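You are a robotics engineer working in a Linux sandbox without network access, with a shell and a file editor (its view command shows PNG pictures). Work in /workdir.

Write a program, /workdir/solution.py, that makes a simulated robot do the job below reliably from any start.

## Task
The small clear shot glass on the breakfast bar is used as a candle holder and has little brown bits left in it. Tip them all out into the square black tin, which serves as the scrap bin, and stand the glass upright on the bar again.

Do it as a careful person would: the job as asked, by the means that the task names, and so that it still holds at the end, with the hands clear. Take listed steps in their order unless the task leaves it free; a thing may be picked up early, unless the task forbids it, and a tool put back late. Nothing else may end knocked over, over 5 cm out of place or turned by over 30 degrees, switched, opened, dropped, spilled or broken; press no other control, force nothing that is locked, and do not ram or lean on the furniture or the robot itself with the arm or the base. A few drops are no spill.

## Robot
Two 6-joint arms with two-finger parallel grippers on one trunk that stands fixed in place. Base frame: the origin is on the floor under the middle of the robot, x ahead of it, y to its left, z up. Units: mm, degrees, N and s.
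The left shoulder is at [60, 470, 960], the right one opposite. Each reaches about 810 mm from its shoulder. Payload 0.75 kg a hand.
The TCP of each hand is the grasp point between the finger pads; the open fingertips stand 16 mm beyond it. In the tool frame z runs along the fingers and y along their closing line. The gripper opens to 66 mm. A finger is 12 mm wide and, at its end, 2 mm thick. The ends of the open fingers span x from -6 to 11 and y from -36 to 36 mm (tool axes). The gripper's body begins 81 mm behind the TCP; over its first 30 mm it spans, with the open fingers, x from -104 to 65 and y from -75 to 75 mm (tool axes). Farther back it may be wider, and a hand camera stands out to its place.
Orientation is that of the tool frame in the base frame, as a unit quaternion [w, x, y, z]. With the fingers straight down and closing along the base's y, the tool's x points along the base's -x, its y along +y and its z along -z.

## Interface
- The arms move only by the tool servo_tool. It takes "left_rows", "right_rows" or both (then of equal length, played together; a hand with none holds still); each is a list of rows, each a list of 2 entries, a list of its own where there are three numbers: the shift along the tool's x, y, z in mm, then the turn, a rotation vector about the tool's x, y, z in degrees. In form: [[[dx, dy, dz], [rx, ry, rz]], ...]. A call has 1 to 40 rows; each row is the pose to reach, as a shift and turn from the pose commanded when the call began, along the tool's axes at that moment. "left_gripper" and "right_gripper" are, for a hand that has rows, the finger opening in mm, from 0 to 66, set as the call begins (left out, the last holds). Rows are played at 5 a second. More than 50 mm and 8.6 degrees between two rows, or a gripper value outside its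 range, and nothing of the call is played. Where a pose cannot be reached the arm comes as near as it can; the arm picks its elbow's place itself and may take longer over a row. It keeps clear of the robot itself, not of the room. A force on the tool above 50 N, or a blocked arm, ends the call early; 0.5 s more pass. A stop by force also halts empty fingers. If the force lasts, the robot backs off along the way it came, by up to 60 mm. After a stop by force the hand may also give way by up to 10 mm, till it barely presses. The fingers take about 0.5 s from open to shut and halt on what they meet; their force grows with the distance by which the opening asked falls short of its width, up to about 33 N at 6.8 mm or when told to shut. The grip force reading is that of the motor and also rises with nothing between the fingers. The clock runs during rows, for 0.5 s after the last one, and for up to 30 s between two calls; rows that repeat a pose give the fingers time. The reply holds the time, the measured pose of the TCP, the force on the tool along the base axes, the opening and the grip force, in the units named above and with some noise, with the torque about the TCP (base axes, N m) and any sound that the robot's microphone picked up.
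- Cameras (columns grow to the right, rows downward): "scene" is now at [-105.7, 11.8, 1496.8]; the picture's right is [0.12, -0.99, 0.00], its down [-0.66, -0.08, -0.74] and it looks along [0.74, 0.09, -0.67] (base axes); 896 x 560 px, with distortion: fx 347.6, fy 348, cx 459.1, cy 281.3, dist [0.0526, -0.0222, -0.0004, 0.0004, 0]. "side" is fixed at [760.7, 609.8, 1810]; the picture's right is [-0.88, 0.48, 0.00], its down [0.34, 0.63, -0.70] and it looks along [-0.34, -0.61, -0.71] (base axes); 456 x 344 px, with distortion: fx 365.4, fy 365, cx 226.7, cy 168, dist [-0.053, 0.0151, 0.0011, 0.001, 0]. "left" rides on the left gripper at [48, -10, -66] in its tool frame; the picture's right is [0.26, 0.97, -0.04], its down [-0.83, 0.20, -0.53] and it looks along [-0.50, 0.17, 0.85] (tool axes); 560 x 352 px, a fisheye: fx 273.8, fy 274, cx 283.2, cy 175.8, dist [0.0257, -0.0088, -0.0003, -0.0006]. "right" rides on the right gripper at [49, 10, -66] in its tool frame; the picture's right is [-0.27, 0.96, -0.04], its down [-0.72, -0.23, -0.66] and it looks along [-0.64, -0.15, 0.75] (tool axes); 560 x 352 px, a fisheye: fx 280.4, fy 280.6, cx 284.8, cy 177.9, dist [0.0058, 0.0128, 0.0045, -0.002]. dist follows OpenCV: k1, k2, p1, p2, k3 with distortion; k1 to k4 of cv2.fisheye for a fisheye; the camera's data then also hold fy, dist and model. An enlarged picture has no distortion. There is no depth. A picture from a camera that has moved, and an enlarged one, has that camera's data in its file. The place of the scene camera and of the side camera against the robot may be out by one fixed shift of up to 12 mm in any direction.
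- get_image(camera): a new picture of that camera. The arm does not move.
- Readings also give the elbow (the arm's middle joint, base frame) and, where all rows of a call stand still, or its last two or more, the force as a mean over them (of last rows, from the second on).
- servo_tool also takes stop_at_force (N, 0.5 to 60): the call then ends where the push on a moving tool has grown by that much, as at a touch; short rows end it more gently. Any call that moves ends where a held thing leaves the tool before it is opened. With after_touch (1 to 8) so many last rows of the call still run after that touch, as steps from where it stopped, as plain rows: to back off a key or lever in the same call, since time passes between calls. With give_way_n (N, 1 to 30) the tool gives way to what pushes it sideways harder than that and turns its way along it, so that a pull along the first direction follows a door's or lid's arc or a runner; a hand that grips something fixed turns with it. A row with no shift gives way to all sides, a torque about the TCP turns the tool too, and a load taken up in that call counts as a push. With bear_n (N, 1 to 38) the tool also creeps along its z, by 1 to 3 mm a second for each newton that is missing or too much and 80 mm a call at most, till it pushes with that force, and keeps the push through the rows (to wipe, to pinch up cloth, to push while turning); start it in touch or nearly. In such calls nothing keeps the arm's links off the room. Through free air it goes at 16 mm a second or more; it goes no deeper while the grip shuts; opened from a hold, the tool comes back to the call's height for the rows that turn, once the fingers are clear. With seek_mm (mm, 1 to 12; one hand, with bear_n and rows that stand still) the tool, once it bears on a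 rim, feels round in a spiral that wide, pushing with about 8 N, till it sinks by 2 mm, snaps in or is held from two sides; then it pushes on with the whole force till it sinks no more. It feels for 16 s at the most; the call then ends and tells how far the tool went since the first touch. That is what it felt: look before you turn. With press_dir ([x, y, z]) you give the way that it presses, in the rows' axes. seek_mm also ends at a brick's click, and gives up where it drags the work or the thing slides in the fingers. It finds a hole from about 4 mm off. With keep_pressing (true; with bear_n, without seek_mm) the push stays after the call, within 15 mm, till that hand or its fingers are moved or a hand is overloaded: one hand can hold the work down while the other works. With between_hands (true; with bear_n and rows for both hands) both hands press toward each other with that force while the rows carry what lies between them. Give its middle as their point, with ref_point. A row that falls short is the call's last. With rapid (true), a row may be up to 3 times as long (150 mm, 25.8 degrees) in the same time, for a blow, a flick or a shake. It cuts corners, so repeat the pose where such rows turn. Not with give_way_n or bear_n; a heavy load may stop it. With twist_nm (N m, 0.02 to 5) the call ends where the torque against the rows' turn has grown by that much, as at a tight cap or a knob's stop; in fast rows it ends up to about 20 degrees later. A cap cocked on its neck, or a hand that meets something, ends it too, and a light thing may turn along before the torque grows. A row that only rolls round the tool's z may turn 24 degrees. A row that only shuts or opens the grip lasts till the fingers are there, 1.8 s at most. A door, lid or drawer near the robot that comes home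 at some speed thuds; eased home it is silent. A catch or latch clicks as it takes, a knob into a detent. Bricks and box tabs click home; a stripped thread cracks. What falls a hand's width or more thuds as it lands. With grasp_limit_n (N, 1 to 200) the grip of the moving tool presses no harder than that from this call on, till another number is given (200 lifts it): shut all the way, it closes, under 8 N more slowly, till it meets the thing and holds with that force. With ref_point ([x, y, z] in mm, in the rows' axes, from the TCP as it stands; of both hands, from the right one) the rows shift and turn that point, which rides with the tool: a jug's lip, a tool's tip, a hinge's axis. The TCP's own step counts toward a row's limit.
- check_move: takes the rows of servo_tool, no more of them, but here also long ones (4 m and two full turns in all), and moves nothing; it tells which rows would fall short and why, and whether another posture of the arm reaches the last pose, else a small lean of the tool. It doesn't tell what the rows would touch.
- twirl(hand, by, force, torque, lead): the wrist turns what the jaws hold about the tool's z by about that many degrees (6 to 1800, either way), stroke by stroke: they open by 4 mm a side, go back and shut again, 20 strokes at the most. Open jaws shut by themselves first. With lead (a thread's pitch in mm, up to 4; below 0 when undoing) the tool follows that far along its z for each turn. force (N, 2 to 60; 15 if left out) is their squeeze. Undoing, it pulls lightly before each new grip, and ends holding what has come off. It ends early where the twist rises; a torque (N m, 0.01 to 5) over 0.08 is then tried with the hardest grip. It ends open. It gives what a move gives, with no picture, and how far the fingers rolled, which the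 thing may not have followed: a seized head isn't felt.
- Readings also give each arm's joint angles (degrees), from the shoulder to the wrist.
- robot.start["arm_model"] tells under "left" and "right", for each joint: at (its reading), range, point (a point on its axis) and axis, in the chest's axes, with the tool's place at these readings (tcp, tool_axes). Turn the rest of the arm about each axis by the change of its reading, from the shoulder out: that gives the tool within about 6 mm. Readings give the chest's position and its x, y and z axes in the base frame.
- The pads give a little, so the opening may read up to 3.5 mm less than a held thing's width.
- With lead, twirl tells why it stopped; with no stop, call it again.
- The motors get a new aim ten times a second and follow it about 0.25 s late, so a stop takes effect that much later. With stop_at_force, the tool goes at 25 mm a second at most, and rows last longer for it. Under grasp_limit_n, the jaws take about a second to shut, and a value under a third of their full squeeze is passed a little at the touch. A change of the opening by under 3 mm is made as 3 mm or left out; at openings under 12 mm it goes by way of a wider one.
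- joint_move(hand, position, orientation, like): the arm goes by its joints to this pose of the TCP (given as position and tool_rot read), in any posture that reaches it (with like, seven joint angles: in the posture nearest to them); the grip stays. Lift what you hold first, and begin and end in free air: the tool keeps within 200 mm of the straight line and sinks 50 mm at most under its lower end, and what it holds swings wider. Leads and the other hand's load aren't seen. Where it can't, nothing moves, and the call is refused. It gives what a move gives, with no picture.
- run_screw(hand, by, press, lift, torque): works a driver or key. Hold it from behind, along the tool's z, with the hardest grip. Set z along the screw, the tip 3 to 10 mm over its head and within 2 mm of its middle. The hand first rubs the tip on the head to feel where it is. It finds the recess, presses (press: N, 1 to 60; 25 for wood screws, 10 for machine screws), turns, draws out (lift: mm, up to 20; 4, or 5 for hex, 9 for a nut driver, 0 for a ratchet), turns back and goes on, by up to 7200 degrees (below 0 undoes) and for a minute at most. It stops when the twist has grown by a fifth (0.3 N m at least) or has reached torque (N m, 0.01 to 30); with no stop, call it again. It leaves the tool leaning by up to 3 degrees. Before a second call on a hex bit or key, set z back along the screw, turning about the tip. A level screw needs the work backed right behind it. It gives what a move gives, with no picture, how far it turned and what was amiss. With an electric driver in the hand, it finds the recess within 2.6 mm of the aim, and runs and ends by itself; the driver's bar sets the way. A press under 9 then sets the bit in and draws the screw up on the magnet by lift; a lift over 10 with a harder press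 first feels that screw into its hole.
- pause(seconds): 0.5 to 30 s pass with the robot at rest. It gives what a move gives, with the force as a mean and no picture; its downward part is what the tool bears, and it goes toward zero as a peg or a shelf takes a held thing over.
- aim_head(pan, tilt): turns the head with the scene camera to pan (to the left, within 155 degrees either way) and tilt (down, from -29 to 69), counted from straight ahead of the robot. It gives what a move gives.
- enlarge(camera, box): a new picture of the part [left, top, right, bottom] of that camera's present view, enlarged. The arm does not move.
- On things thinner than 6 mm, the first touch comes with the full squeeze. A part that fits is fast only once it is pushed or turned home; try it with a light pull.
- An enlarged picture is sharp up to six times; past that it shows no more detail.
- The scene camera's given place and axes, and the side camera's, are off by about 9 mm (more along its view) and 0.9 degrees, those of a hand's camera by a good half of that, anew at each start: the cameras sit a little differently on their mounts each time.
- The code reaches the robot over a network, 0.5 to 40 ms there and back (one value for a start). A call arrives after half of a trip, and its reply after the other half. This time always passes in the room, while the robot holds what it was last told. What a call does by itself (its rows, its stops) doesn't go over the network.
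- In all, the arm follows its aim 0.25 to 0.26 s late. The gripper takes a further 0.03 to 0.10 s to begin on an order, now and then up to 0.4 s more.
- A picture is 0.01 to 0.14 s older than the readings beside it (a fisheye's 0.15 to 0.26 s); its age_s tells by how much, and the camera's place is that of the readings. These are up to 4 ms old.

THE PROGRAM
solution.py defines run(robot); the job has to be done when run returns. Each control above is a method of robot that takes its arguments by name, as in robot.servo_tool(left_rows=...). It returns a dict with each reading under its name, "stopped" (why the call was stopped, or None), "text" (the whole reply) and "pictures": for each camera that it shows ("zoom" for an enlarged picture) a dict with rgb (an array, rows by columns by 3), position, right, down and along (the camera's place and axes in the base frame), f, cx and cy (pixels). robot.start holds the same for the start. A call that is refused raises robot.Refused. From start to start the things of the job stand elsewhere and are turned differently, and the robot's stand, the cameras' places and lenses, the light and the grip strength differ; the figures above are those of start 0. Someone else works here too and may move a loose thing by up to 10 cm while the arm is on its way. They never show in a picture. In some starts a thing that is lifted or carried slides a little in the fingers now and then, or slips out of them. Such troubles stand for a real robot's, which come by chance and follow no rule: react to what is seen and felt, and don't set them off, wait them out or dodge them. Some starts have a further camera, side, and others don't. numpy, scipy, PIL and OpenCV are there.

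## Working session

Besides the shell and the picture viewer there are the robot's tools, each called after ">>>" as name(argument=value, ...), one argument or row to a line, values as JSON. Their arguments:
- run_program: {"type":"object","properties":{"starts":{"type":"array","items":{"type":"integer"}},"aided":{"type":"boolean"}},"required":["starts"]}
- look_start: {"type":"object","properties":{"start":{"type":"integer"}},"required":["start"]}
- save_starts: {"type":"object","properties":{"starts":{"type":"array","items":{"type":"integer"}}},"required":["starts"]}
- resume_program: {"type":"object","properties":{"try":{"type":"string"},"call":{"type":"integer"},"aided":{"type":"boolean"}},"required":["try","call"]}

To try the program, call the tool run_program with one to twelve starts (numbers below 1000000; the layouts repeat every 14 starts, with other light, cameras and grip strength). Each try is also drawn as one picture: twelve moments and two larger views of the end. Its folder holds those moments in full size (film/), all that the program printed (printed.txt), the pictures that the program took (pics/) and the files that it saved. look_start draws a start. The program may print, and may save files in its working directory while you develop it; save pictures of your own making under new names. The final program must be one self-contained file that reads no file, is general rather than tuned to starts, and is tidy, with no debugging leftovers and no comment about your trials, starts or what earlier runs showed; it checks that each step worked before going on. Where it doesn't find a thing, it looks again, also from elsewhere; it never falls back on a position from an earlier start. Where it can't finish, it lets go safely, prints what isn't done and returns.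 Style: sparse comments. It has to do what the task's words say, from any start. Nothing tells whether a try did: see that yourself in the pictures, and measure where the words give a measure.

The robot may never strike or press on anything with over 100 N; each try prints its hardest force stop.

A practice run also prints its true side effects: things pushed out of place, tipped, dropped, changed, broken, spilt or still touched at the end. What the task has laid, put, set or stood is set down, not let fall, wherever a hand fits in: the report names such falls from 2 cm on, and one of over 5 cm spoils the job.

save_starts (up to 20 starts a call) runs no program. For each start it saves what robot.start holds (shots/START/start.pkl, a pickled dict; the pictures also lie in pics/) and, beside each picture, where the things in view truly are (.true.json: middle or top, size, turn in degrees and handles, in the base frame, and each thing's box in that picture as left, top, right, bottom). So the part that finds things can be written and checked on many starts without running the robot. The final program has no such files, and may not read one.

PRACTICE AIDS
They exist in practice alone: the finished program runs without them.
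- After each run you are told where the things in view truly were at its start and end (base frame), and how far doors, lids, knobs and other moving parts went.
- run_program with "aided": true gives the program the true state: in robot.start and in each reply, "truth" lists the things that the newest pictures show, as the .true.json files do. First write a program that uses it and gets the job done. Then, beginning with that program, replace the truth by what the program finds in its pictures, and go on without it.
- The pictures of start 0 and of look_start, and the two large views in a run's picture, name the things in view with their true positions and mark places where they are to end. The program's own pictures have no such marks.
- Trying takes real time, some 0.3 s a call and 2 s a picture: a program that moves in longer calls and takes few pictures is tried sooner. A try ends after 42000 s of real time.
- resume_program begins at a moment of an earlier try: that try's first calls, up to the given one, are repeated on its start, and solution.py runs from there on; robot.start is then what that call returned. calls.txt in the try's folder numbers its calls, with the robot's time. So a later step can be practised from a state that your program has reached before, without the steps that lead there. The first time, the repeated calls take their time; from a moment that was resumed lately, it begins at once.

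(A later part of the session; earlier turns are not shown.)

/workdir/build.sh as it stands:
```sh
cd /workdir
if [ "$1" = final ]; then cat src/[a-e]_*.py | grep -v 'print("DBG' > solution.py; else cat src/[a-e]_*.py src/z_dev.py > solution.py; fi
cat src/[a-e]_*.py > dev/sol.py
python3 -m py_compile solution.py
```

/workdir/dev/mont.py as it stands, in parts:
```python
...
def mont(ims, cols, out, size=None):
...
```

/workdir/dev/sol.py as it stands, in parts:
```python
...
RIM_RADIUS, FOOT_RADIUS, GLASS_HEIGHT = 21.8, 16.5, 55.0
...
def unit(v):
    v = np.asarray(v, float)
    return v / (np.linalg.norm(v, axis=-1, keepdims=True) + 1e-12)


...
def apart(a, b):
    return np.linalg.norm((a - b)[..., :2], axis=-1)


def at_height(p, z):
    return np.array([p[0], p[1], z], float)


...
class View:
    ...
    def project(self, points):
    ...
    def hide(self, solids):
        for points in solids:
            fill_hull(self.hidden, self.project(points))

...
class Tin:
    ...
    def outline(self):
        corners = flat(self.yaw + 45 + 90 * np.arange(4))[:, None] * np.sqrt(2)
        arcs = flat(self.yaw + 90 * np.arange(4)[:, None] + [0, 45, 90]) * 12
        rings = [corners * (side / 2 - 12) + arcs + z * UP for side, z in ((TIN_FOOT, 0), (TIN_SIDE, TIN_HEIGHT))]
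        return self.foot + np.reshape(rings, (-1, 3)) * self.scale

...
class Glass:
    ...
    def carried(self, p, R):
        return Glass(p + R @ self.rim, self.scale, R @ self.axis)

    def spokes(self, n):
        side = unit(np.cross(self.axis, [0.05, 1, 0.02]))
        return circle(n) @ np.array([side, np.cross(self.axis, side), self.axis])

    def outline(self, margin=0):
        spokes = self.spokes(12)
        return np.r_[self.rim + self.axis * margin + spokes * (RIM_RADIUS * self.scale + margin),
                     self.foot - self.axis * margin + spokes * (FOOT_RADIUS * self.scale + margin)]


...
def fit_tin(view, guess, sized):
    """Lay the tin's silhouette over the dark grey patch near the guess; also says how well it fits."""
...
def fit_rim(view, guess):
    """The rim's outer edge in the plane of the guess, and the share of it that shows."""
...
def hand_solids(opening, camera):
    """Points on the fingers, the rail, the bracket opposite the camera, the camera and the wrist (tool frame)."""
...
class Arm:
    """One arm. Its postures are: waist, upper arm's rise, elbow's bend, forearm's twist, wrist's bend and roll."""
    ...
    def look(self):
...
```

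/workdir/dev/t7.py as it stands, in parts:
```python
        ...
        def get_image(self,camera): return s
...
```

```bash
cd /workdir && cat src/e_job.py src/z_dev.py
```

```text
@dataclass
class Plan:
    """Who takes the glass and how; with a spot, only to stand it there for the other arm."""
    cost: float
    arm: Arm
    pitch: float
    slant: float
    spot: np.ndarray = None


def cheapest(options):
    return min(options, key=lambda option: option[0], default=(np.inf, None))


class Job:
    PITCHES = (45, 42, 39, 36)
    SLANTS = np.array([9, 14, 22, 32, 45, 60, 75])  # the fingers' heading against the line from the shoulder

    def __init__(self, robot):
        self.robot = robot
        self.arms = [Arm(robot, "left"), Arm(robot, "right")]
        self.scene_shift = np.zeros(3)
        self.tin = self.glass = self.bar = self.bar_z = None
        self.emptied = self.standing = False

    # Finding things

    def scene(self):
        view = View(self.robot.get_image(camera="scene")["pictures"]["scene"])
        view.p += self.scene_shift
        for arm in self.arms:
            view.hide(arm.solids())
        return view

    def close_up(self, view, point):
        half = np.array([80, 50])
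        corner = np.clip(view.project(point) - half, 0, view.size - 2 * half).astype(int)
        box = np.r_[corner, corner + 2 * half].tolist()
        zoom = View(self.robot.enlarge(camera="scene", box=box)["pictures"]["zoom"])
        zoom.p += self.scene_shift
        return zoom

    def aim_head(self, pan, tilt):
        self.robot.aim_head(pan=float(pan), tilt=float(tilt))
        self.robot.pause(seconds=0.5)

    def spot_glass(self, view, near, within):
        scale = self.tin.scale
        level = self.tin.foot[2] + GLASS_HEIGHT * scale
        for score, rough in glass_candidates(view, at_height(near, level), within, 1.5, scale * np.array([0.96, 1.04]))[:4]:
            if score < 0.12:
                break
            zoom = self.close_up(view, rough.rim - 25 * UP)
            for score, guess in glass_candidates(zoom, rough.rim, 25, 0.6, scale * np.linspace(0.88, 1.12, 7))[:1]:
                glass, shown = fit_rim(zoom, guess)
                print("DBG spot", rough.rim.round(), round(score, 2), round(shown, 2), round(glass.scale / scale, 3))
                if score > 0.3 and shown > 0.45:
                    return Glass(glass.rim, scale, UP)
        return None

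    def survey(self):
        """Find the tin and the glass, if need be with the head and the arms turned elsewhere."""
        for outward, pan in ((None, None), (0, None), (35, 0), (35, -40), (35, 40), (-35, -45), (-35, 45), (75, -20), (75, 20)):
            if outward is not None:
                for arm in self.arms:
                    arm.tuck(outward * np.sign(arm.shoulder[1]))
            if pan is not None:
                self.aim_head(pan, 42)
            view = self.scene()
            self.tin = find_tin(view, self.bar_z)
            self.glass = self.tin and self.spot_glass(view, self.tin.foot, 750)
            if self.glass:
                return self.map_bar(view)
        raise Unfinished("the glass was not found standing on the bar" if self.tin else "the tin was not found")

    def map_bar(self, view):
        self.overview = view
        self.bar = Bar(view, self.tin, self.glass, [arm.shoulder for arm in self.arms])
        print("DBG map tin", self.tin.foot.round(), round(self.tin.yaw), round(self.tin.scale, 3), "glass", self.glass.rim.round())

    def sight_glass(self, arm, near, within):
        """The glass's rim in the hand's camera, with the place it was seen from."""
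        view = arm.look()
        for score, guess in glass_candidates(view, near.rim, within, 0.9, near.scale * np.linspace(0.8, 1.2, 11))[:3]:
            glass, shown = fit_rim(view, guess)
            print("DBG sight", glass.rim.round(1), round(score, 2), round(shown, 2), round(glass.scale, 3))
            if score > 0.25 and shown > 0.5:
                return view.p, (glass.rim - view.p) / glass.scale
        return None

    # Planning

    def ground(self, points, tallest=np.inf):
        """How high the bar and what stands on it reach under these points."""
        things = np.minimum(self.bar.read(self.bar.heights, points), tallest)
        tin = np.where(self.tin.outside(points) < 10, TIN_HEIGHT * self.tin.scale, 0)
        return self.bar.z + np.maximum(things, tin) - 25 * (self.bar.inset(points) < -25) * (tin == 0)

    def hand_points(self, arm, R, opening):
        return np.concatenate(hand_solids(opening, arm.camera)) @ R.T

    def grip_pose(self, arm, glass, pitch, slant):
        R = attitude(bearing(glass.rim - arm.shoulder) + slant, pitch)
        depth = np.interp(pitch, (36, 45), (0.32, 0.40)) * GLASS_HEIGHT * glass.scale
        return glass.rim - depth * UP - R @ GRIP_POINT, R

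    def pose_cost(self, arm, p, R):
        strain = arm.strain(p, R)
        if np.isinf(strain):
            return strain
        points = p + self.hand_points(arm, R, OPEN)
        points = points + np.r_[np.zeros((1, 3)), 12 * circle(4)][:, None]
        sunk = np.clip(self.ground(points) + 14 - points[..., 2], 0, 40).max(1)
        return strain + sunk[0] / 5 + sunk.max() / 15

    def best_slant(self, arm, glass, pitch, side):
        return cheapest((self.pose_cost(arm, *self.grip_pose(arm, glass, pitch, slant)) + abs(slant) / 150, slant)
                        for slant in side * self.SLANTS)

    def lowest_over(self, arm, held, place, R, gap):
        """The pose over this place at which hand and glass clear everything by the gap."""
        points = np.r_[self.hand_points(arm, R, 40), held.outline() @ R.T]
        z = (self.ground(place + points, tallest=65) - points[:, 2]).max() + gap
        return at_height(place, z), R

    def pour_path(self, arm, held, slant, beyond, tilt, steps):
        """Roll the glass over toward the wrist, then raise the fingers to tip it on."""
        pitch = np.degrees(np.arctan2(-held.axis[2], held.axis[0]))
        heading = bearing(self.tin.foot - arm.shoulder) + slant
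        place, over = self.tin.foot + beyond * flat(heading), -180 * np.sign(slant)
        turns = [(pitch, roll) for roll in np.linspace(0, over, 2 * steps + 1)]
        turns += [(lower, over) for lower in np.linspace(pitch, 180 - tilt - pitch, steps + 1)[1:]]
        return [self.lowest_over(arm, held, place, attitude(heading, *angles), 16) for angles in turns]

    def best_pour(self, arm, held, side, tilt=POUR_TILT):
        options = []
        if apart(self.tin.foot, arm.shoulder) < 820:
            for slant, beyond in product(side * self.SLANTS[1:], (36, 22, 8, -6)):
                path = self.pour_path(arm, held, slant, beyond, tilt, 2)
                landing = self.tin.foot + (beyond - 38) * flat(bearing(path[0][1][:, 2]))
                risk = (max(0.0, 90 + self.tin.outside(landing)) / 15) ** 2
                options.append((max(self.pose_cost(arm, *pose) for pose in path) + risk + abs(slant) / 150, slant, beyond))
        return cheapest(options)

    def relay_spots(self):
        grid = self.bar.grid[::2, ::2].reshape(-1, 3)
        far = np.max([apart(grid, arm.shoulder) for arm in self.arms], 0)
        room = np.min([self.bar.read(self.bar.room, grid), self.tin.outside(grid) - 10, self.bar.inset(grid) + 8], 0)
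        cost = np.maximum(0, far - 700) / 10 + np.maximum(0, 75 - room) / 8
        order = [i for i in np.argsort(cost) if far[i] < 765 and room[i] > 42]
        return [(max(0, 75 - room[i]) / 8, grid[i]) for i in order[:16]]

    def plan(self, arms):
        direct, giving, pouring = [], {}, {}
        for arm, pitch, side in product(self.arms, self.PITCHES, (1, -1)):
            p, R = self.grip_pose(arm, self.glass, pitch, 0)
            held = self.glass.carried(-p @ R, R.T)
            pouring[arm, pitch, side] = (45 - pitch) / 6 + (0 if self.emptied else self.best_pour(arm, held, side)[0])
            if arm in arms:
                cost, slant = giving[arm, pitch, side] = self.best_slant(arm, self.glass, pitch, side)
                direct.append(Plan(cost + pouring[arm, pitch, side], arm, pitch, slant))
        plans = [plan for plan in direct if np.isfinite(plan.cost)]
        for tight, spot in [] if plans or self.emptied or not self.bar.edges else self.relay_spots():
            there = self.glass.carried(spot - self.glass.foot, np.eye(3))
            at_spot = {key: self.best_slant(key[0], there, *key[1:])[0] for key in pouring}
            for (arm, pitch, side), (cost, slant) in giving.items():
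                taking = min(at_spot[key] + pouring[key] for key in pouring if key[0] is not arm)
                total = cost + (45 - pitch) / 6 + at_spot[arm, pitch, side] + taking + tight
                if np.isfinite(total):
                    plans.append(Plan(total, arm, pitch, slant, spot))
        if not plans:
            raise Unfinished("the glass or the tin is out of reach")
        plan = min(plans, key=lambda plan: plan.cost)
        print("DBG plan", round(plan.cost, 1), plan.arm.hand, plan.pitch, plan.slant, plan.spot)
        return plan

    # Doing

    def make_way(self, working):
        other = self.arms[self.arms[0] is working]
        work = np.linspace(self.glass.foot, self.tin.foot, 5)
        if apart(work, other.p).min() < 330:
            waists = np.sign(other.shoulder[1]) * np.array([0, 25, 50, 75])
            gaps = [apart(work, other.pose(np.r_[waist, other.TUCKED[1:]])[0]).min() for waist in waists]
            other.tuck(waists[np.argmax(np.minimum(gaps, 380))])

    def hover(self, plan):
        """Bring the hand over the glass, and line the scene camera up with what the hand sees there."""
        arm = plan.arm
        p, R = self.grip_pose(arm, self.glass, plan.pitch, plan.slant)
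        above = arm.posture(arm.within_reach(p + 135 * UP, R) - 12 * flat(bearing(p - arm.shoulder)), R)
        self.make_way(arm)
        if apart(arm.p, p) > 150 or abs(above[5] - arm.posture(arm.p, arm.R)[5]) > 100:
            arm.tuck(above[0])
        arm.swing(above)
        return self.sight_glass(arm, self.glass, 150)

    def locate(self, sightings):
        """The rim's place and size from sightings at several heights; the last one counts for the place."""
        rows = [[1 / 2.0, -ray[2] / 2.0, eye[2] / 2.0] for eye, ray in sightings]
        rows = np.array(rows + [[1 / 30, -(BAR_HEIGHT + GLASS_HEIGHT) / 30, 0]])
        scale = np.linalg.lstsq(rows[:, :2], rows[:, 2], rcond=None)[0][1]
        eye, ray = sightings[-1]
        return Glass(eye + scale * ray, scale, UP)

    def align_scene(self, arm, glass):
        """Shift the scene camera so that it agrees with the hand's camera about the glass."""
        view = self.scene()
        seen = self.spot_glass(view, glass.rim, 70)
        if not seen and apart(glass.rim, self.glass.rim) > 25:
            posture = arm.posture(*arm.target)
            arm.tuck()
            self.survey()
            arm.tuck(posture[0])
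            arm.swing(posture)
        shift = glass.rim - (seen or self.glass).rim
        if np.linalg.norm(shift) > 80:
            raise Unfinished("the cameras disagree about the glass")
        self.scene_shift += shift
        self.overview.p += shift
        self.tin.foot = self.tin.foot + shift
        self.glass = self.glass.carried(shift, np.eye(3))
        self.map_bar(self.overview)
        self.glass, self.bar_z = glass, self.bar.z

    def approach(self):
        plan = self.plan(self.arms)
        for _ in range(3):
            sighting = self.hover(plan)
            if not sighting:
                raise Unfinished("the hand's camera does not see the glass")
            glass = self.locate([sighting])
            if self.bar_z is None:
                self.align_scene(plan.arm, glass)
            self.glass = glass
            before, plan = plan, self.plan(self.arms)
            if plan.arm is before.arm and plan.slant * before.slant > 0:
                return plan
            before.arm.tuck()
        raise Unfinished("no steady way to take the glass was found")

    def pick(self, plan):
        arm, sightings = plan.arm, []
        heights = [120, 80, 48, 0]
        for _ in range(9):
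            p, R = self.grip_pose(arm, self.glass, plan.pitch, plan.slant)
            arm.reach(p + heights[0] * UP, R, 12 if heights[0] < 60 else 25, 2.0 if heights[0] < 60 else 8.0)
            sighting = self.sight_glass(arm, self.glass, 20 + heights[0])
            if not sighting:
                raise Unfinished("the glass is no longer under the hand")
            moved = apart(sighting[0] + self.glass.scale * sighting[1], self.glass.rim)
            sightings.append(sighting)
            self.glass = self.locate(sightings)
            miss = self.grip_pose(arm, self.glass, plan.pitch, plan.slant)[0] - arm.p
            print("DBG pick", heights[0], "glass", self.glass.rim.round(1), round(self.glass.scale, 3), "miss", miss.round(1), "lag", (arm.p - arm.target[0]).round(1))
            if moved > 25:
                raise Unfinished("the glass was moved")
            if heights[0] == 0 and np.linalg.norm(miss) < 3.5:
                break
            if heights[0] > 0 and moved < 7:
                heights.pop(0)
        if np.linalg.norm(miss) > 7:
            raise Unfinished("the fingers did not get round the glass")
        arm.grip(0)
        if abs(arm.opening - 38 * self.glass.scale) > 6:
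            raise Unfinished("the fingers did not close on the glass")
        arm.held = self.glass.carried(-arm.p @ arm.R, arm.R.T)
        self.standing = False
        self.check_hold(arm)

    def check_hold(self, arm):
        """See where the glass now sits in the fingers."""
        view = arm.look()
        glass = arm.held.carried(arm.p, arm.R)
        fits = [fit_rim(view, glass)]
        if fits[0][1] < 0.7:
            fits += [fit_rim(view, guess) for _, guess in
                     rim_candidates(view, glass.rim, 25, 0.7, glass.scale * np.linspace(0.7, 1.15, 12), 2)]
        seen, shown = max(fits, key=lambda fit: fit[1])
        if shown > 0.45:
            glass = Glass(view.p + (seen.rim - view.p) * glass.scale / seen.scale, glass.scale, glass.axis)
            arm.held = glass.carried(-arm.p @ arm.R, arm.R.T)
        print("DBG hold", arm.held.rim.round(1), round(shown, 2), arm.opening, "lag", (arm.p - arm.target[0]).round(1))
        return view, glass

    def carry(self, arm, p, R):
        """Take the upright glass to this pose, just clear of what is on the way."""
        (p0, R0), path = arm.target, []
        ends = [(bearing(q - arm.shoulder), apart(q, arm.shoulder)) for q in (p0, p)]
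        swing = Rotation.from_matrix(R0.T @ R).as_rotvec()
        steps = int(max(apart(p0, p) / 20, np.degrees(np.linalg.norm(swing)) / 5)) + 2
        for share, (angle, radius) in zip(np.linspace(0, 1, steps), np.linspace(*ends, steps)):
            turned = R0 @ Rotation.from_rotvec(share * swing).as_matrix()
            path.append(self.lowest_over(arm, arm.held, arm.shoulder + radius * flat(angle), turned, 22))
        heights = ndimage.grey_dilation([q[2] for q, _ in path], structure=[-36, -24, -12, 0, 0, 0, -12, -24, -36], mode="nearest")
        arm.follow([(at_height(path[0][0], heights[0]), R0)], 10)
        arm.follow([(at_height(q, z), turned) for (q, turned), z in zip(path, heights)])

    def find_tin_below(self, arm):
        """Look at the tin past the held glass; says whether it stands where it was thought to."""
        view, glass = self.check_hold(arm)
        fingers = [arm.p + (s[:, None] + 7 * np.r_[np.eye(3), -np.eye(3)]).reshape(-1, 3) @ arm.R.T
                   for s in hand_solids(arm.opening, arm.camera)[:2]]
        view.hide(fingers + [glass.outline(2)])
        tin, quality = fit_tin(view, self.tin, sized=True)
        print("DBG tin below", tin.foot.round(), round(tin.yaw), round(quality, 2), "was", self.tin.foot.round(), round(self.tin.yaw))
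        if quality < 0.6:
            tin = find_tin(self.scene(), self.bar.z)
            if not tin:
                raise Unfinished("the tin is no longer in sight")
        shift, self.tin = apart(tin.foot, self.tin.foot), tin
        return quality >= 0.6 and shift < 25

    def pour(self, arm, side):
        for tilt in (POUR_TILT, POUR_TILT + 12, POUR_TILT + 24):
            sure = False
            for _ in range(5):
                cost, *way = self.best_pour(arm, arm.held, side, tilt)
                if np.isinf(cost):
                    return
                path = self.pour_path(arm, arm.held, *way, tilt, 6)
                if sure:
                    break
                self.carry(arm, *path[0])
                arm.follow([(path[0][0] + 25 * UP, path[0][1])])
                sure = self.find_tin_below(arm)
            else:
                raise Unfinished("the tin could not be made out under the hand")
            print("DBG pour", round(cost, 1), way, [round(p[2] - self.bar.z) for p, _ in path])
            arm.reach(*path[0], tolerance=6)
            arm.follow(path[1:9])
            print("DBG lag", (arm.p - arm.target[0]).round(1))
            arm.follow(path[9:], spin=3.5)
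            print("DBG lag", (arm.p - arm.target[0]).round(1))
            self.robot.pause(seconds=1.0)
            arm.follow(path[-2::-1], spin=8.4)
            view, glass = self.check_hold(arm)
            floor, covered = glass_floor(view, glass)
            print("DBG floor", round(covered, 3), unit(glass.rim - floor).round(2), glass.axis.round(2))
            if covered < 0.012:
                self.emptied = True
                return

    def set_down(self, arm, spot, side):
        pitch = np.degrees(np.arctan2(-arm.held.axis[2], arm.held.axis[0]))
        turns = [attitude(bearing(spot - arm.shoulder) + slant, pitch) for slant in side * self.SLANTS]
        _, R = cheapest((self.pose_cost(arm, arm.within_reach(spot - R @ arm.held.foot, R) - 3 * flat(bearing(spot - arm.shoulder)), R) + i / 15, R) for i, R in enumerate(turns))
        self.carry(arm, spot - R @ arm.held.foot, R)
        self.check_hold(arm)
        p = spot - R @ arm.held.foot
        arm.reach(p + 12 * UP, R, 10)
        for depth in range(-6, 40, 3):
            arm.play([arm.posture(arm.within_reach(p - depth * UP, R), R)], 3, 2)
            lag = arm.p[2] - arm.target[0][2]
            print("DBG down", depth, round(lag, 1))
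            if lag > (6 if depth > 0 else 12):
                break
        else:
            raise Unfinished("the bar was not felt under the glass")
        self.glass, arm.held = arm.held.carried(arm.p, arm.R), None
        self.withdraw(arm)
        sighting = self.sight_glass(arm, Glass(self.glass.rim, self.glass.scale, UP), 40)
        if not sighting:
            raise Unfinished("the glass is not seen standing where it was put")
        self.glass = Glass(sighting[0] + self.glass.scale * sighting[1], self.glass.scale, UP)
        self.standing = True

    def withdraw(self, arm):
        if arm.opening < OPEN - 3:
            arm.grip(OPEN)
        arm.target = arm.p, arm.R
        if self.bar and arm.p[2] < self.bar.z + 110:
            arm.follow([(at_height(arm.p, self.bar.z + 125), arm.R)], 14)

    def attempt(self):
        plan = self.approach()
        arm, side = plan.arm, np.sign(plan.slant)
        self.pick(plan)
        home = arm.held.carried(arm.p, arm.R).foot
        if plan.spot is None and not self.emptied:
            self.pour(arm, side)
        self.set_down(arm, home if plan.spot is None else at_height(plan.spot, home[2]), side)
        arm.tuck(None if self.emptied else 0)

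    def do(self):
        for arm in self.arms:
            if abs(arm.p[1]) < abs(arm.shoulder[1]) - 60:
                arm.tuck(0)
        for _ in range(3):
            self.survey()
            self.attempt()
            if self.emptied and self.standing:
                return


def run(robot):
    Job(robot).do()


import pickle, builtins
_run = run
def run(robot):
    log, out = [], open("dbg.txt", "w")
    def dbg(*a):
        if a and str(a[0]).startswith("DBG"):
            builtins.print("%3d" % len(log), str(a[0])[4:], *a[1:], file=out, flush=True)
        else:
            builtins.print(*a); builtins.print("%3d" % len(log), "PRINT", *a, file=out, flush=True)
    globals()["print"] = dbg
    np.set_printoptions(suppress=True, legacy="1.25")
    class Spy:
        start, Refused = robot.start, robot.Refused
        def __getattr__(self, name):
            def call(**kw):
                r = getattr(robot, name)(**kw)
                log.append((name, kw, {k: v for k, v in r.items() if k != "pictures"}))
                if r.get("stopped"): dbg("DBG STOPPED", r["stopped"])
                for line in r["text"].split("\n"):
                    if name in ("servo_tool", "pause") and not line.startswith(("t:", "left_", "right_", "chest", "head", "left joints", "right joints")): dbg("DBG TEXT", line[:200])
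                if name == "get_image" and "truth" in r:
                    for o in r["truth"]:
                        if o["name"] == "shot glass": dbg("DBG    true", o["centre"][:2], o["foot_top_z"], o["tilt"])
                return r
            return call
    try:
        _run(Spy())
    finally:
        pickle.dump(log, open("log.pkl", "wb"))
```

```bash
cd /workdir && ls runs; ls runs/006_start0 runs/006_start0/pics; cat runs/006_start0/dbg.txt; echo; cat runs/006_start12/dbg.txt; cat dev/mont.py
```

```text
002_start6
003_start6
005_start1
006_start0
006_start1
006_start12
runs/006_start0:
calls.txt
dbg.txt
film
film.png
log.pkl
pics
printed.txt
solution.py

runs/006_start0/pics:
000_left.json
000_left.png
000_right.json
000_right.png
000_scene.json
000_scene.png
000_side.json
000_side.png
001_scene.json
001_scene.png
002_zoom.json
002_zoom.png
009_right.json
009_right.png
010_scene.json
010_scene.png
011_zoom.json
011_zoom.png
014_right.json
014_right.png
021_right.json
021_right.png
029_right.json
029_right.png
037_right.json
037_right.png
041_right.json
041_right.png
047_right.json
047_right.png
048_scene.json
048_scene.png
054_right.json
054_right.png
055_scene.json
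055_scene.png
061_right.json
061_right.png
062_scene.json
062_scene.png
068_right.json
068_right.png
069_scene.json
069_scene.png
075_right.json
075_right.png
076_scene.json
076_scene.png
  1    true [755.0, -309.0] [968.0, 1027.0] 0
  2 spot [ 723. -324. 1031.] 1.0 0.78 0.965
  2 map tin [432. -86. 972.] 77 1.068 glass [ 721. -325. 1031.]
  2 plan 1.5 right 45 -14 None
  7    true [755.0, -309.0] [968.0, 1027.0] 0
  7 sight [ 750.4 -312.7 1030.7] 0.98 1.0 1.015
  8    true [755.0, -309.0] [968.0, 1027.0] 0
  9 spot [ 723. -324. 1031.] 1.0 0.8 0.963
  9 map tin [464. -72. 964.] 77 1.068 glass [ 754. -311. 1023.]
  9 plan 3.1 right 42 -14 None
 12    true [755.0, -309.0] [968.0, 1027.0] 0
 12 sight [ 751.7 -310.4 1022.7] 1.0 1.0 1.061
 12 pick 120 glass [ 751.7 -310.4 1022.9] 1.06 miss [  34.6   12.2 -118.4] lag [ 1.8  0.1 -1.5]
 18    true [755.0, -309.0] [968.0, 1027.0] 0
 18 sight [ 753.9 -308.1 1022.9] 1.0 1.0 1.07
 18 pick 80 glass [ 753.6 -308.3 1024.4] 1.057 miss [ 13.7   5.9 -75.1] lag [ 5.7  1.4 -3.3]
 25    true [755.0, -309.0] [968.0, 1027.0] 0
 25 sight [ 754.  -307.2 1024.4] 1.0 1.0 1.061
 25 pick 48 glass [ 753.9 -307.2 1025.1] 1.054 miss [  8.4   2.4 -57.3] lag [-0.7  0.8 10.1]
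 32    true [755.0, -309.0] [968.0, 1027.0] 0
 32 sight [ 755.4 -305.6 1025.1] 0.45 1.0 1.033
 32 pick 0 glass [ 755.7 -305.4 1024.2] 1.055 miss [1.6 2.5 0.4] lag [ 0.2 -0.6 -1.4]
 35    true [755.0, -310.0] [968.0, 1027.0] 0
 35 hold [ 21.   -0.7 -16.6] 0.98 40.7 lag [-0.9  0.2 -2.3]
 40    true [497.0, -60.0] [1050.0, 1110.0] 0
 40 hold [ 21.   -0.4 -16.7] 0.97 40.7 lag [-0.2 -1.2  1.7]
 40 tin below [462. -72. 964.] 77 0.0 was [464. -72. 964.] 77
 41    true [497.0, -60.0] [1050.0, 1110.0] 0
 46    true [503.0, -61.0] [1048.0, 1108.0] 1
 46 hold [ 21.1  -0.4 -16.9] 0.98 40.7 lag [-1.5  0.3 -1.2]
 46 tin below [464. -72. 964.] 77 0.0 was [472. -74. 964.] 78
 47    true [503.0, -61.0] [1048.0, 1108.0] 1
 52    true [477.0, -71.0] [1053.0, 1112.0] 1
 52 hold [ 20.8  -0.7 -17. ] 0.98 40.7 lag [-1.2 -0.1  2.4]
 52 tin below [446. -71. 964.] 79 0.0 was [472. -74. 964.] 77
 53    true [477.0, -71.0] [1053.0, 1112.0] 1
 58    true [504.0, -56.0] [1049.0, 1109.0] 1
 58 hold [ 21.2  -0.5 -16.9] 0.98 40.7 lag [ 1.5 -0.3 -1.2]
 58 tin below [466. -73. 964.] 87 0.0 was [471. -73. 964.] 78
 59    true [504.0, -56.0] [1049.0, 1109.0] 1
 64    true [491.0, -64.0] [1052.0, 1112.0] 1
 64 hold [ 20.9  -0.5 -16.9] 0.97 40.3 lag [0.5 0.2 2. ]
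 64 tin below [454. -72. 964.] 85 0.0 was [471. -74. 964.] 78
 65    true [491.0, -64.0] [1052.0, 1112.0] 1

  1    true [585.0, -560.0] [875.0, 928.0] 0
  2 spot [ 587. -557.  937.] 0.45 0.68 0.994
  2 map tin [ 515. -110.  884.] 68 0.971 glass [ 587. -558.  937.]
  2 plan 2.3 right 45 -32 None
  7    true [585.0, -560.0] [875.0, 928.0] 0
  7 sight [ 590.  -558.2  937.4] 1.0 1.0 0.93
  8    true [585.0, -560.0] [875.0, 928.0] 0
  8 map tin [ 519. -110.  878.] 68 0.971 glass [ 591. -558.  931.]
  8 plan 2.3 right 45 32 None
 13    true [585.0, -560.0] [875.0, 928.0] 0
 13 sight [ 580.1 -550.9  931. ] 1.0 1.0 0.933
 13 plan 3.4 right 45 32 None
 17    true [585.0, -560.0] [875.0, 928.0] 0
 17 sight [ 580.5 -550.5  925.8] 1.0 1.0 0.954
 17 pick 120 glass [ 580.5 -550.4  925.1] 0.959 miss [   0.3   -0.6 -117.2] lag [ 0.3  0.4 -3.6]
 20    true [585.0, -560.0] [875.0, 928.0] 0
 20 sight [ 582.8 -551.1  925.1] 1.0 1.0 0.956
 20 pick 80 glass [ 582.8 -551.   924.7] 0.959 miss [  1.1  -1.6 -79.6] lag [ 1.2  0.9 -0.8]
 23    true [585.0, -560.0] [875.0, 928.0] 0
 23 sight [ 584.7 -551.1  924.7] 1.0 0.98 0.965
 23 pick 48 glass [ 584.7 -551.2  925.3] 0.958 miss [  1.8  -0.1 -48.2] lag [ 0.1 -0.   0.9]
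 26    true [585.0, -560.0] [875.0, 928.0] 0
 26 sight [ 586.9 -551.9  925.3] 0.6 1.0 0.969
 26 pick 0 glass [ 587.  -552.1  925.9] 0.955 miss [ 2.2 -0.8  1.6] lag [ 0.  -0.1 -0.9]
 29    true [585.0, -560.0] [874.0, 929.0] 2
 29 hold [ 19.5   0.1 -18.3] 1.0 35.6 lag [ 1.1 -0.6 -1.2]
 31 STOPPED stopped in row 35 (right hand): the held thing left the tool; the commanded pose is now the measured one
 31 TEXT stopped in row 35 (right hand): the held thing left the tool; the commanded pose is now the measured one
import sys, cv2, numpy as np
def mont(ims, cols, out, size=None):
    if size is None: size=(max(i.shape[1] for i in ims), max(i.shape[0] for i in ims))
    rows=(len(ims)+cols-1)//cols
    M=np.zeros((rows*size[1],cols*size[0],3),np.uint8)
    for k,i in enumerate(ims):
        s=min(size[0]/i.shape[1],size[1]/i.shape[0])
        j=cv2.resize(i,(int(i.shape[1]*s),int(i.shape[0]*s)),interpolation=cv2.INTER_AREA if s<1 else cv2.INTER_CUBIC)
        r,c=divmod(k,cols)
        M[r*size[1]:r*size[1]+j.shape[0],c*size[0]:c*size[0]+j.shape[1]]=j
    cv2.imwrite(out,M)
if __name__=='__main__':
    out,cols,w,h=sys.argv[1],int(sys.argv[2]),int(sys.argv[3]),int(sys.argv[4])
    ims=[]
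    for f in sys.argv[5:]:
        im=cv2.imread(f)
        s=min(w/im.shape[1],h/im.shape[0])
        im=cv2.resize(im,(int(im.shape[1]*s),int(im.shape[0]*s)),interpolation=cv2.INTER_AREA if s<1 else cv2.INTER_CUBIC)
        cv2.putText(im,f[-34:],(3,12),cv2.FONT_HERSHEY_SIMPLEX,0.4,(0,255,255),1)
        ims.append(im)
    mont(ims,cols,out,(w,h))
```

```bash
cd /workdir && python3 dev/mont.py /tmp/m.png 2 700 440 runs/006_start0/pics/047_right.png runs/006_start0/pics/048_scene.png runs/006_start0/pics/061_right.png runs/006_start0/pics/009_right.png; ls runs/006_start1/pics | tail -8; cat runs/006_start12/calls.txt | tail -5 | cut -c1-200
```

```text
195_left.json
195_left.png
198_left.json
198_left.png
204_left.json
204_left.png
205_scene.json
205_scene.png
27 46.8 s servo_tool
28 47.8 s pause
29 47.8 s get_image
30 49.9 s servo_tool
31 57.9 s servo_tool
```

View /tmp/m.png

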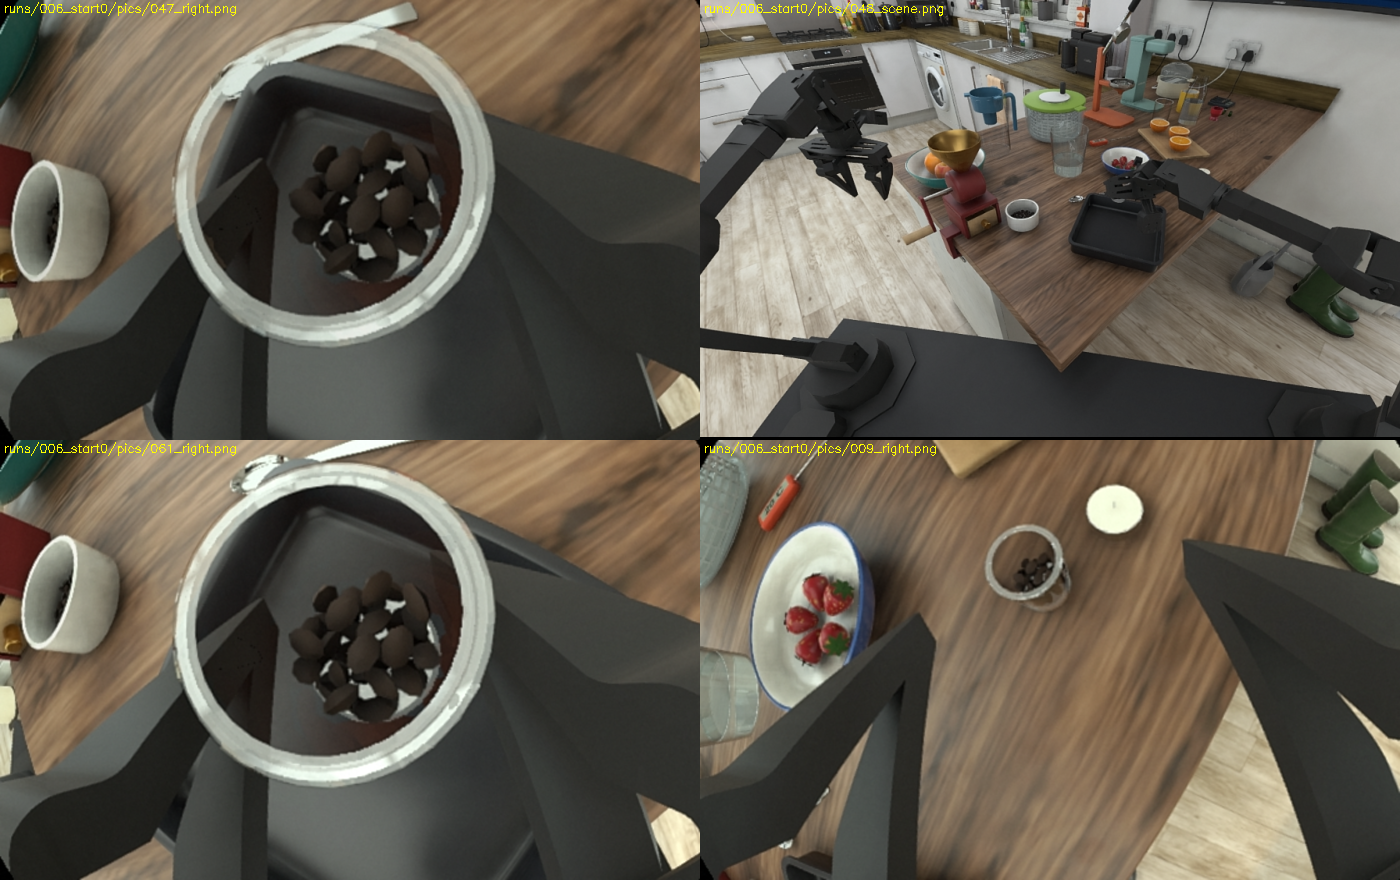

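```bash
cd /workdir && python3 - <<'E'
import pickle, numpy as np
log=pickle.load(open('runs/006_start12/log.pkl','rb'))
name,kw,r=log[30]
rows=kw['right_rows']
print(len(rows))
open('solution.py','w').write('''
import numpy as np
from scipy.spatial.transform import Rotation as Ro
ROWS=%r
def run(robot):
    poses=[(np.array(a),Ro.from_rotvec(b,degrees=True).as_matrix()) for a,b in ROWS]
    p0,R0=np.zeros(3),np.eye(3)
    cuts=[0,8,16,22,26,28,30,32,34,36]
    for a,b in zip(cuts,cuts[1:]):
        rows=[[((p-p0)@R0).tolist(),Ro.from_matrix(R0.T@R).as_rotvec(degrees=True).tolist()] for p,R in poses[a:b]]
        r=robot.servo_tool(right_rows=rows)
        p0,R0=poses[b-1]
        i=robot.get_image(camera="right")
        print(b,r["stopped"],r["right_position"],r["right_gripper_width"],[(o["name"],o["centre"][:2],o["foot_top_z"],o["tilt"]) for o in i["truth"] if o["name"]=="shot glass" or "tin" in o["name"]])
        if r["stopped"]: break
''' % rows)
E
```

```text
40
```

>>> resume_program(
  try="006_start12",
  call=30,
  aided=true,
)

```text
start 12: the program ran to its end; ended at 61 s after 14 calls; force stops 0; side effects: shot glass tipped; picture: runs/007_start12/film.png
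truly, at the start (base frame, mm): shot glass middle [585.0, -560.0, 901.0], turned 115.0 degrees; brownie tin middle [502.0, -112.0, 894.0], turned 68.0 degrees
truly, at the end (base frame, mm): shot glass middle [657.0, -228.0, 894.0], turned 138.0 degrees; brownie tin middle [494.0, -108.0, 894.0], turned 66.0 degrees; teaspoon middle [683.0, -268.0, 878.0], turned -47.0 degrees; bean ramekin middle [706.0, -39.0, 897.0], turned -112.0 degrees; water jug middle [837.0, -269.0, 945.0], turned 78.0 degrees; grounds drawer middle [749.0, 63.0, 895.0], slid to 0.0 (shut 0.0, open 72.0); strawberry middle [720.0, -441.0, 894.0], turned 96.0 degrees; strawberry middle [698.0, -461.0, 894.0], turned 168.0 degrees; berry bowl middle [722.0, -466.0, 897.0], turned -120.0 degrees; strawberry middle [743.0, -457.0, 894.0], turned 23.0 degrees; strawberry middle [710.0, -486.0, 894.0], turned -120.0 degrees; strawberry middle [738.0, -483.0, 894.0], turned -48.0 degrees; filter jug middle [963.0, -210.0, 971.0], turned -100.0 degrees; coffee mill crank middle [745.0, 180.0, 933.0], turned to 0.0 degrees (shut 0.0, open 360.0); filter funnel middle [959.0, -181.0, 1026.0], turned -100.0 degrees; apple middle [950.0, 56.0, 917.0], turned -82.0 degrees
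truly, parts that move: grounds drawer slides from 0 (shut) to 72 (open) mm: 0 at the start, 0 to 0 on the way, 0 at the end; coffee mill crank turns from 0 (shut) to 360 (open) degrees: 0 at the start, 0 to 0 on the way, 0 at the end
8 None [611.0, -437.2, 920.3] 37.4 [('shot glass', [608.0, -449.0], [874.0, 931.0], 5), ('brownie tin', [502.0, -112.0], [875.0, 913.0], 0)]
16 None [612.7, -329.2, 920.2] 37.4 [('shot glass', [612.0, -340.0], [874.0, 931.0], 5), ('brownie tin', [502.0, -112.0], [875.0, 913.0], 0)]
22 None [603.6, -268.7, 935.3] 37.4 [('shot glass', [600.0, -281.0], [883.0, 937.0], 0), ('brownie tin', [502.0, -112.0], [875.0, 913.0], 0)]
26 None [594.4, -226.9, 952.8] 37.4 [('shot glass', [591.0, -239.0], [901.0, 954.0], 0), ('brownie tin', [502.0, -112.0], [875.0, 913.0], 0)]
28 None [588.8, -205.3, 954.3] 37.4 [('shot glass', [586.0, -217.0], [902.0, 956.0], 1), ('brownie tin', [502.0, -112.0], [875.0, 913.0], 0)]
30 None [583.3, -187.9, 954.2] 37.4 [('shot glass', [581.0, -200.0], [902.0, 956.0], 0), ('brownie tin', [496.0, -109.0], [875.0, 913.0], 0)]
32 stopped in row 2 (right hand): the held thing left the tool; the commanded pose is now the measured one [576.4, -166.2, 956.0] 0.0 [('shot glass', [657.0, -228.0], [870.0, 918.0], 86), ('brownie tin', [494.0, -108.0], [875.0, 913.0], 0)]
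```

```bash
cd /workdir && ls runs/007_start12/pics; python3 dev/mont.py /tmp/m.png 3 520 330 $(ls runs/006_start12/pics/*right.png | tail -2) $(ls runs/007_start12/pics/*right.png | tail -8 | head -7); python3 - <<'E'
import pickle
log=pickle.load(open('runs/006_start12/log.pkl','rb'))
for n,kw,r in log[24:]:
    if 'right_position' in r: print(n, r['t'], r['right_position'], r['right_gripper_width'], r['right_finger_force'], r['right_ft_force'])
E
```

```text
040_right.json
040_right.png
043_right.json
043_right.png
045_right.json
045_right.png
047_right.json
047_right.png
049_right.json
049_right.png
052_right.json
052_right.png
054_right.json
054_right.png
pause 45.4 [585.4, -551.0, 899.8] 66.1 0.2 [2.3, -1.4, 5.2]
servo_tool 46.8 [586.5, -551.5, 899.5] 35.6 20.9 [0.9, 0.6, 5.4]
pause 47.8 [586.5, -551.5, 899.5] 35.6 21.1 [1.4, -0.5, 5.5]
servo_tool 49.9 [585.8, -552.2, 910.7] 35.6 20.5 [1.1, 1.4, -9.8]
servo_tool 57.9 [563.9, -138.1, 955.0] 0.0 17.0 [-0.3, 0.4, -1.4]
```

View /tmp/m.png

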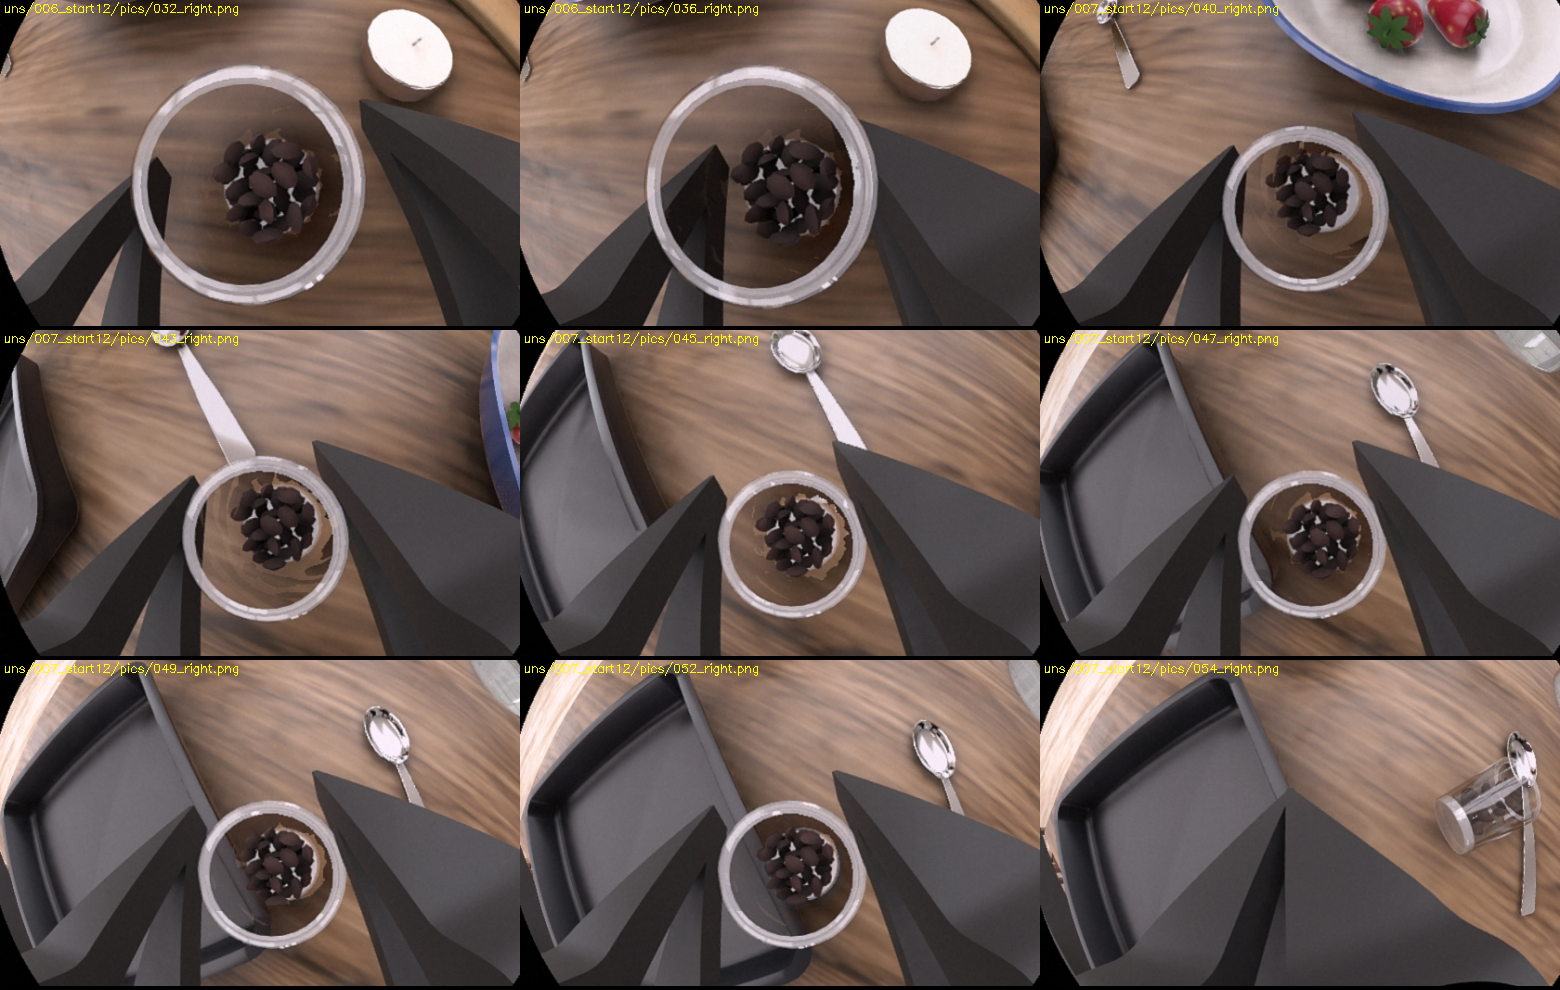

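```bash
cd /workdir && sh build.sh && cat > dev/load.py <<'E'
import sys, json, glob, pickle, numpy as np, cv2
sys.path.insert(0,'/workdir/dev')
from sol import *
np.set_printoptions(suppress=True, precision=1, linewidth=160, legacy="1.25")
def pic(f):
    d=json.load(open(f[:-4]+'.json')); d['rgb']=cv2.imread(f)[...,::-1]; d['file']=f
    return d
def load(run):
    """yield (call, name, kw, reply, last readings, picture)"""
    log=pickle.load(open(f'{run}/log.pkl','rb'))
    files=[f for f in sorted(glob.glob(f'{run}/pics/*.png')) if '/000_' not in f]
    out=[]; last=None
    for i,(n,kw,r) in enumerate(log):
        if 'left_position' in r: last=r
        p=None
        if n in('get_image','enlarge'):
            want='zoom' if n=='enlarge' else kw['camera']
            while files and not files[0].endswith(want+'.png'): files.pop(0)
            p=files.pop(0) if files else None
        out.append((i+1,n,kw,r,last,p))
    return out
class Fake:
    def __init__(s,start): s.start=start
    def pause(s,**k): return s.reading
    def get_image(s,camera): return {'pictures':{camera:pic(s.file)}}
def truth(r,name):
    return next((o for o in r.get('truth',[]) if name in o['name']),None)
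E
cat runs/006_start0/pics/047_right.json; ls shots/0; cat dev/t5.py; tail -12 runs/006_start1/dbg.txt
```

```text
{"position": [486.6, -74.2, 1161.3], "right": [0.1721, -0.9699, -0.1725], "down": [-0.9833, -0.1585, -0.0902], "along": [0.0602, 0.1852, -0.9808], "f": 280.4, "cx": 284.8, "cy": 177.9, "fy": 280.6, "dist": [0.0058, 0.0128, 0.0045, -0.002], "model": "fisheye", "age_s": 0.191}pics
start.pkl
import pickle,sys,json,time
sys.path.insert(0,'dev')
exec(open('src/a_base.py').read()+open('src/b_things.py').read())
for i in range(40):
    s=pickle.load(open(f'shots/{i}/start.pkl','rb')); T={o['name']:o for o in json.load(open(f'shots/{i}/pics/000_scene.true.json'))['things']}
    V=View(s['pictures']['scene']); t0=time.time()
    t=T['brownie tin']; c=at_height(t['centre'],t['foot_top_z'][0])
    tin=find_tin(V); t1=time.time()
    g=T['shot glass']; gr=at_height(g['centre'],g['foot_top_z'][1])
    z,sc=(tin.foot[2],tin.scale) if tin else (c[2],c[2]/910)
    C=rim_candidates(V,at_height(c,z+55*sc),650,1.5,[sc*.96,sc*1.04],8)
    rank=[k for k,(q,G) in enumerate(C) if apart(G.rim,gr)<50]
    print(i,None if tin is None else ((tin.foot-c).round(),round((tin.yaw-t['yaw']+45)%90-45),round(tin.scale*200-t['size'][0]),round(float(fit_tin(V,tin,True)[1]),2)),'%.1f %.1f'%(t1-t0,time.time()-t1),rank,[round(float(q),2) for q,_ in C[:3]],(C[rank[0]][1].rim-gr).round() if rank else '')
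164    true [628.0, -31.0] [863.0, 915.0] 0
164 sight [634.2 -27.  908.8] 0.75 1.0 0.949
164 pick 0 glass [634.2 -26.9 908.9] 0.946 miss [ 1.2  0.2 -3.8] lag [ 0.  -0.7  3.9]
167    true [628.0, -31.0] [863.0, 915.0] 0
167 sight [634.2 -26.7 908.9] 0.73 1.0 0.949
167 pick 0 glass [634.2 -26.6 909.1] 0.945 miss [ 1.3 -0.  -1.2] lag [-1.3  0.4  1.4]
170    true [628.0, -31.0] [863.0, 915.0] 0
170 hold [ 19.   -0.2 -13.5] 1.0 35.3 lag [-1.2  0.8 -2.8]
175    true [724.0, 148.0] [937.0, 990.0] 1
175 hold [ 18.7   0.  -13.8] 1.0 35.3 lag [-0.3 -1.6 -6.9]
175 tin below [699. 175. 861.] 21 0.0 was [707. 158. 861.] 21
176    true [724.0, 148.0] [937.0, 990.0] 1
```

```bash
cd /workdir && cat > dev/t8.py <<'E'
from load import *
from mont import mont
import sys
ims=[]
for run in sys.argv[1:]:
    n=int(run.split('start')[1]); start=pickle.load(open(f'shots/{n}/start.pkl','rb'))
    fake=Fake(start); arms={h:Arm(fake,h) for h in('left','right')}
    T=None
    for call,name,kw,r,last,f in load(run):
        T=truth(r,'brownie') or T
        if name=='get_image' and kw['camera'] in arms:
            arm=arms[kw['camera']]; fake.reading,fake.file=last,f
            view=arm.look(); g=truth(r,'shot glass')
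            if arm.opening<50 and g and apart(np.array(g['centre']),np.array(T['centre']))<120:
                sc=T['size'][0]/200
                held=Glass(np.array([20,0,-15.]),sc,unit([1,0,-0.9]))
                glass,shown=fit_rim(view,held.carried(arm.p,arm.R))
                glass=Glass(view.p+(glass.rim-view.p)*sc/glass.scale,sc,glass.axis)
                off=glass.rim-at_height(g['centre'],g['foot_top_z'][1])
                true=Tin(at_height(T['centre'],T['foot_top_z'][0])+off,T['yaw'],sc)
                fingers = [arm.p + (s[:, None] + 7 * np.r_[np.eye(3), -np.eye(3)]).reshape(-1, 3) @ arm.R.T for s in hand_solids(arm.opening, arm.camera)[:2]]
                view.hide([Glass(glass.rim,sc,glass.axis).outline(1)[:12]])
                cv2.fillConvexPoly(view.hidden,np.int32(view.project(glass.rim+glass.spokes(24)*RIM_RADIUS*sc*0.8)),0)
                view.hide(fingers+[glass.foot+np.r_[18*glass.spokes(12),18*glass.spokes(12)+18*glass.axis]])
                res=[]
                for d in ([0,0],[30,0],[-30,0],[0,30],[0,-30],[70,0],[0,-70]):
                    tin,q=fit_tin(view,Tin(true.foot+[*d,0],true.yaw,sc),True)
                    res.append(((tin.foot-true.foot)[:2].round(),round(q,2)))
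                print(f,off.round(),*res)
                im=view.rgb[...,::-1].copy(); im[view.hidden>0]//=2; im[view.hidden>0,0]+=60
                for t,c in((true,(0,255,0)),(tin,(0,0,255))):
                    o=t.outline()[12:]; o=np.concatenate([np.linspace(a,b,12) for a,b in zip(o,np.roll(o,-1,0))])
                    cv2.polylines(im,[np.int32(view.project(o))],True,c,1)
                ims.append(im)
mont(ims[:9],3,'/tmp/m.png',(520,330))
E
python3 dev/t8.py runs/006_start0 runs/006_start1
```

```text
runs/006_start0/pics/047_right.png [ 2.  2. -3.] (array([5., 2.]), 0.0) (array([5., 3.]), 0.0) (array([5., 3.]), 0.0) (array([6., 2.]), 0.0) (array([6., 2.]), 0.0) (array([6., 1.]), 0.0) (array([6., 1.]), 0.0)
runs/006_start0/pics/054_right.png [ 2.  2. -3.] (array([5., 2.]), 0.0) (array([5., 2.]), 0.0) (array([5., 2.]), 0.0) (array([5., 2.]), 0.0) (array([5., 2.]), 0.0) (array([5., 2.]), 0.0) (array([5., 1.]), 0.0)
runs/006_start0/pics/061_right.png [ 1.  3. -3.] (array([ 5., -3.]), 0.7) (array([ 5., -3.]), 0.7) (array([ 5., -3.]), 0.7) (array([ 5., -2.]), 0.7) (array([ 5., -3.]), 0.7) (array([ 5., -3.]), 0.7) (array([ 5., -3.]), 0.7)
runs/006_start0/pics/068_right.png [ 1.  2. -4.] (array([6., 2.]), 0.0) (array([6., 2.]), 0.0) (array([6., 2.]), 0.0) (array([5., 4.]), 0.0) (array([6., 1.]), 0.0) (array([6., 1.]), 0.0) (array([6., 1.]), 0.0)
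runs/006_start0/pics/075_right.png [ 1.  3. -4.] (array([6., 0.]), 0.0) (array([ 7., -1.]), 0.0) (array([6., 1.]), 0.0) (array([6., 1.]), 0.0) (array([ 7., -1.]), 0.0) (array([ 7., -1.]), 0.0) (array([ 7., -1.]), 0.0)
runs/006_start1/pics/204_left.png [ 4.  4. -5.] (array([ 4., -2.]), 0.0) (array([ 4., -2.]), 0.0) (array([ 4., -2.]), 0.0) (array([ 4., -2.]), 0.0) (array([ 4., -1.]), 0.0) (array([ 4., -2.]), 0.0) (array([ 4., -1.]), 0.0)
```

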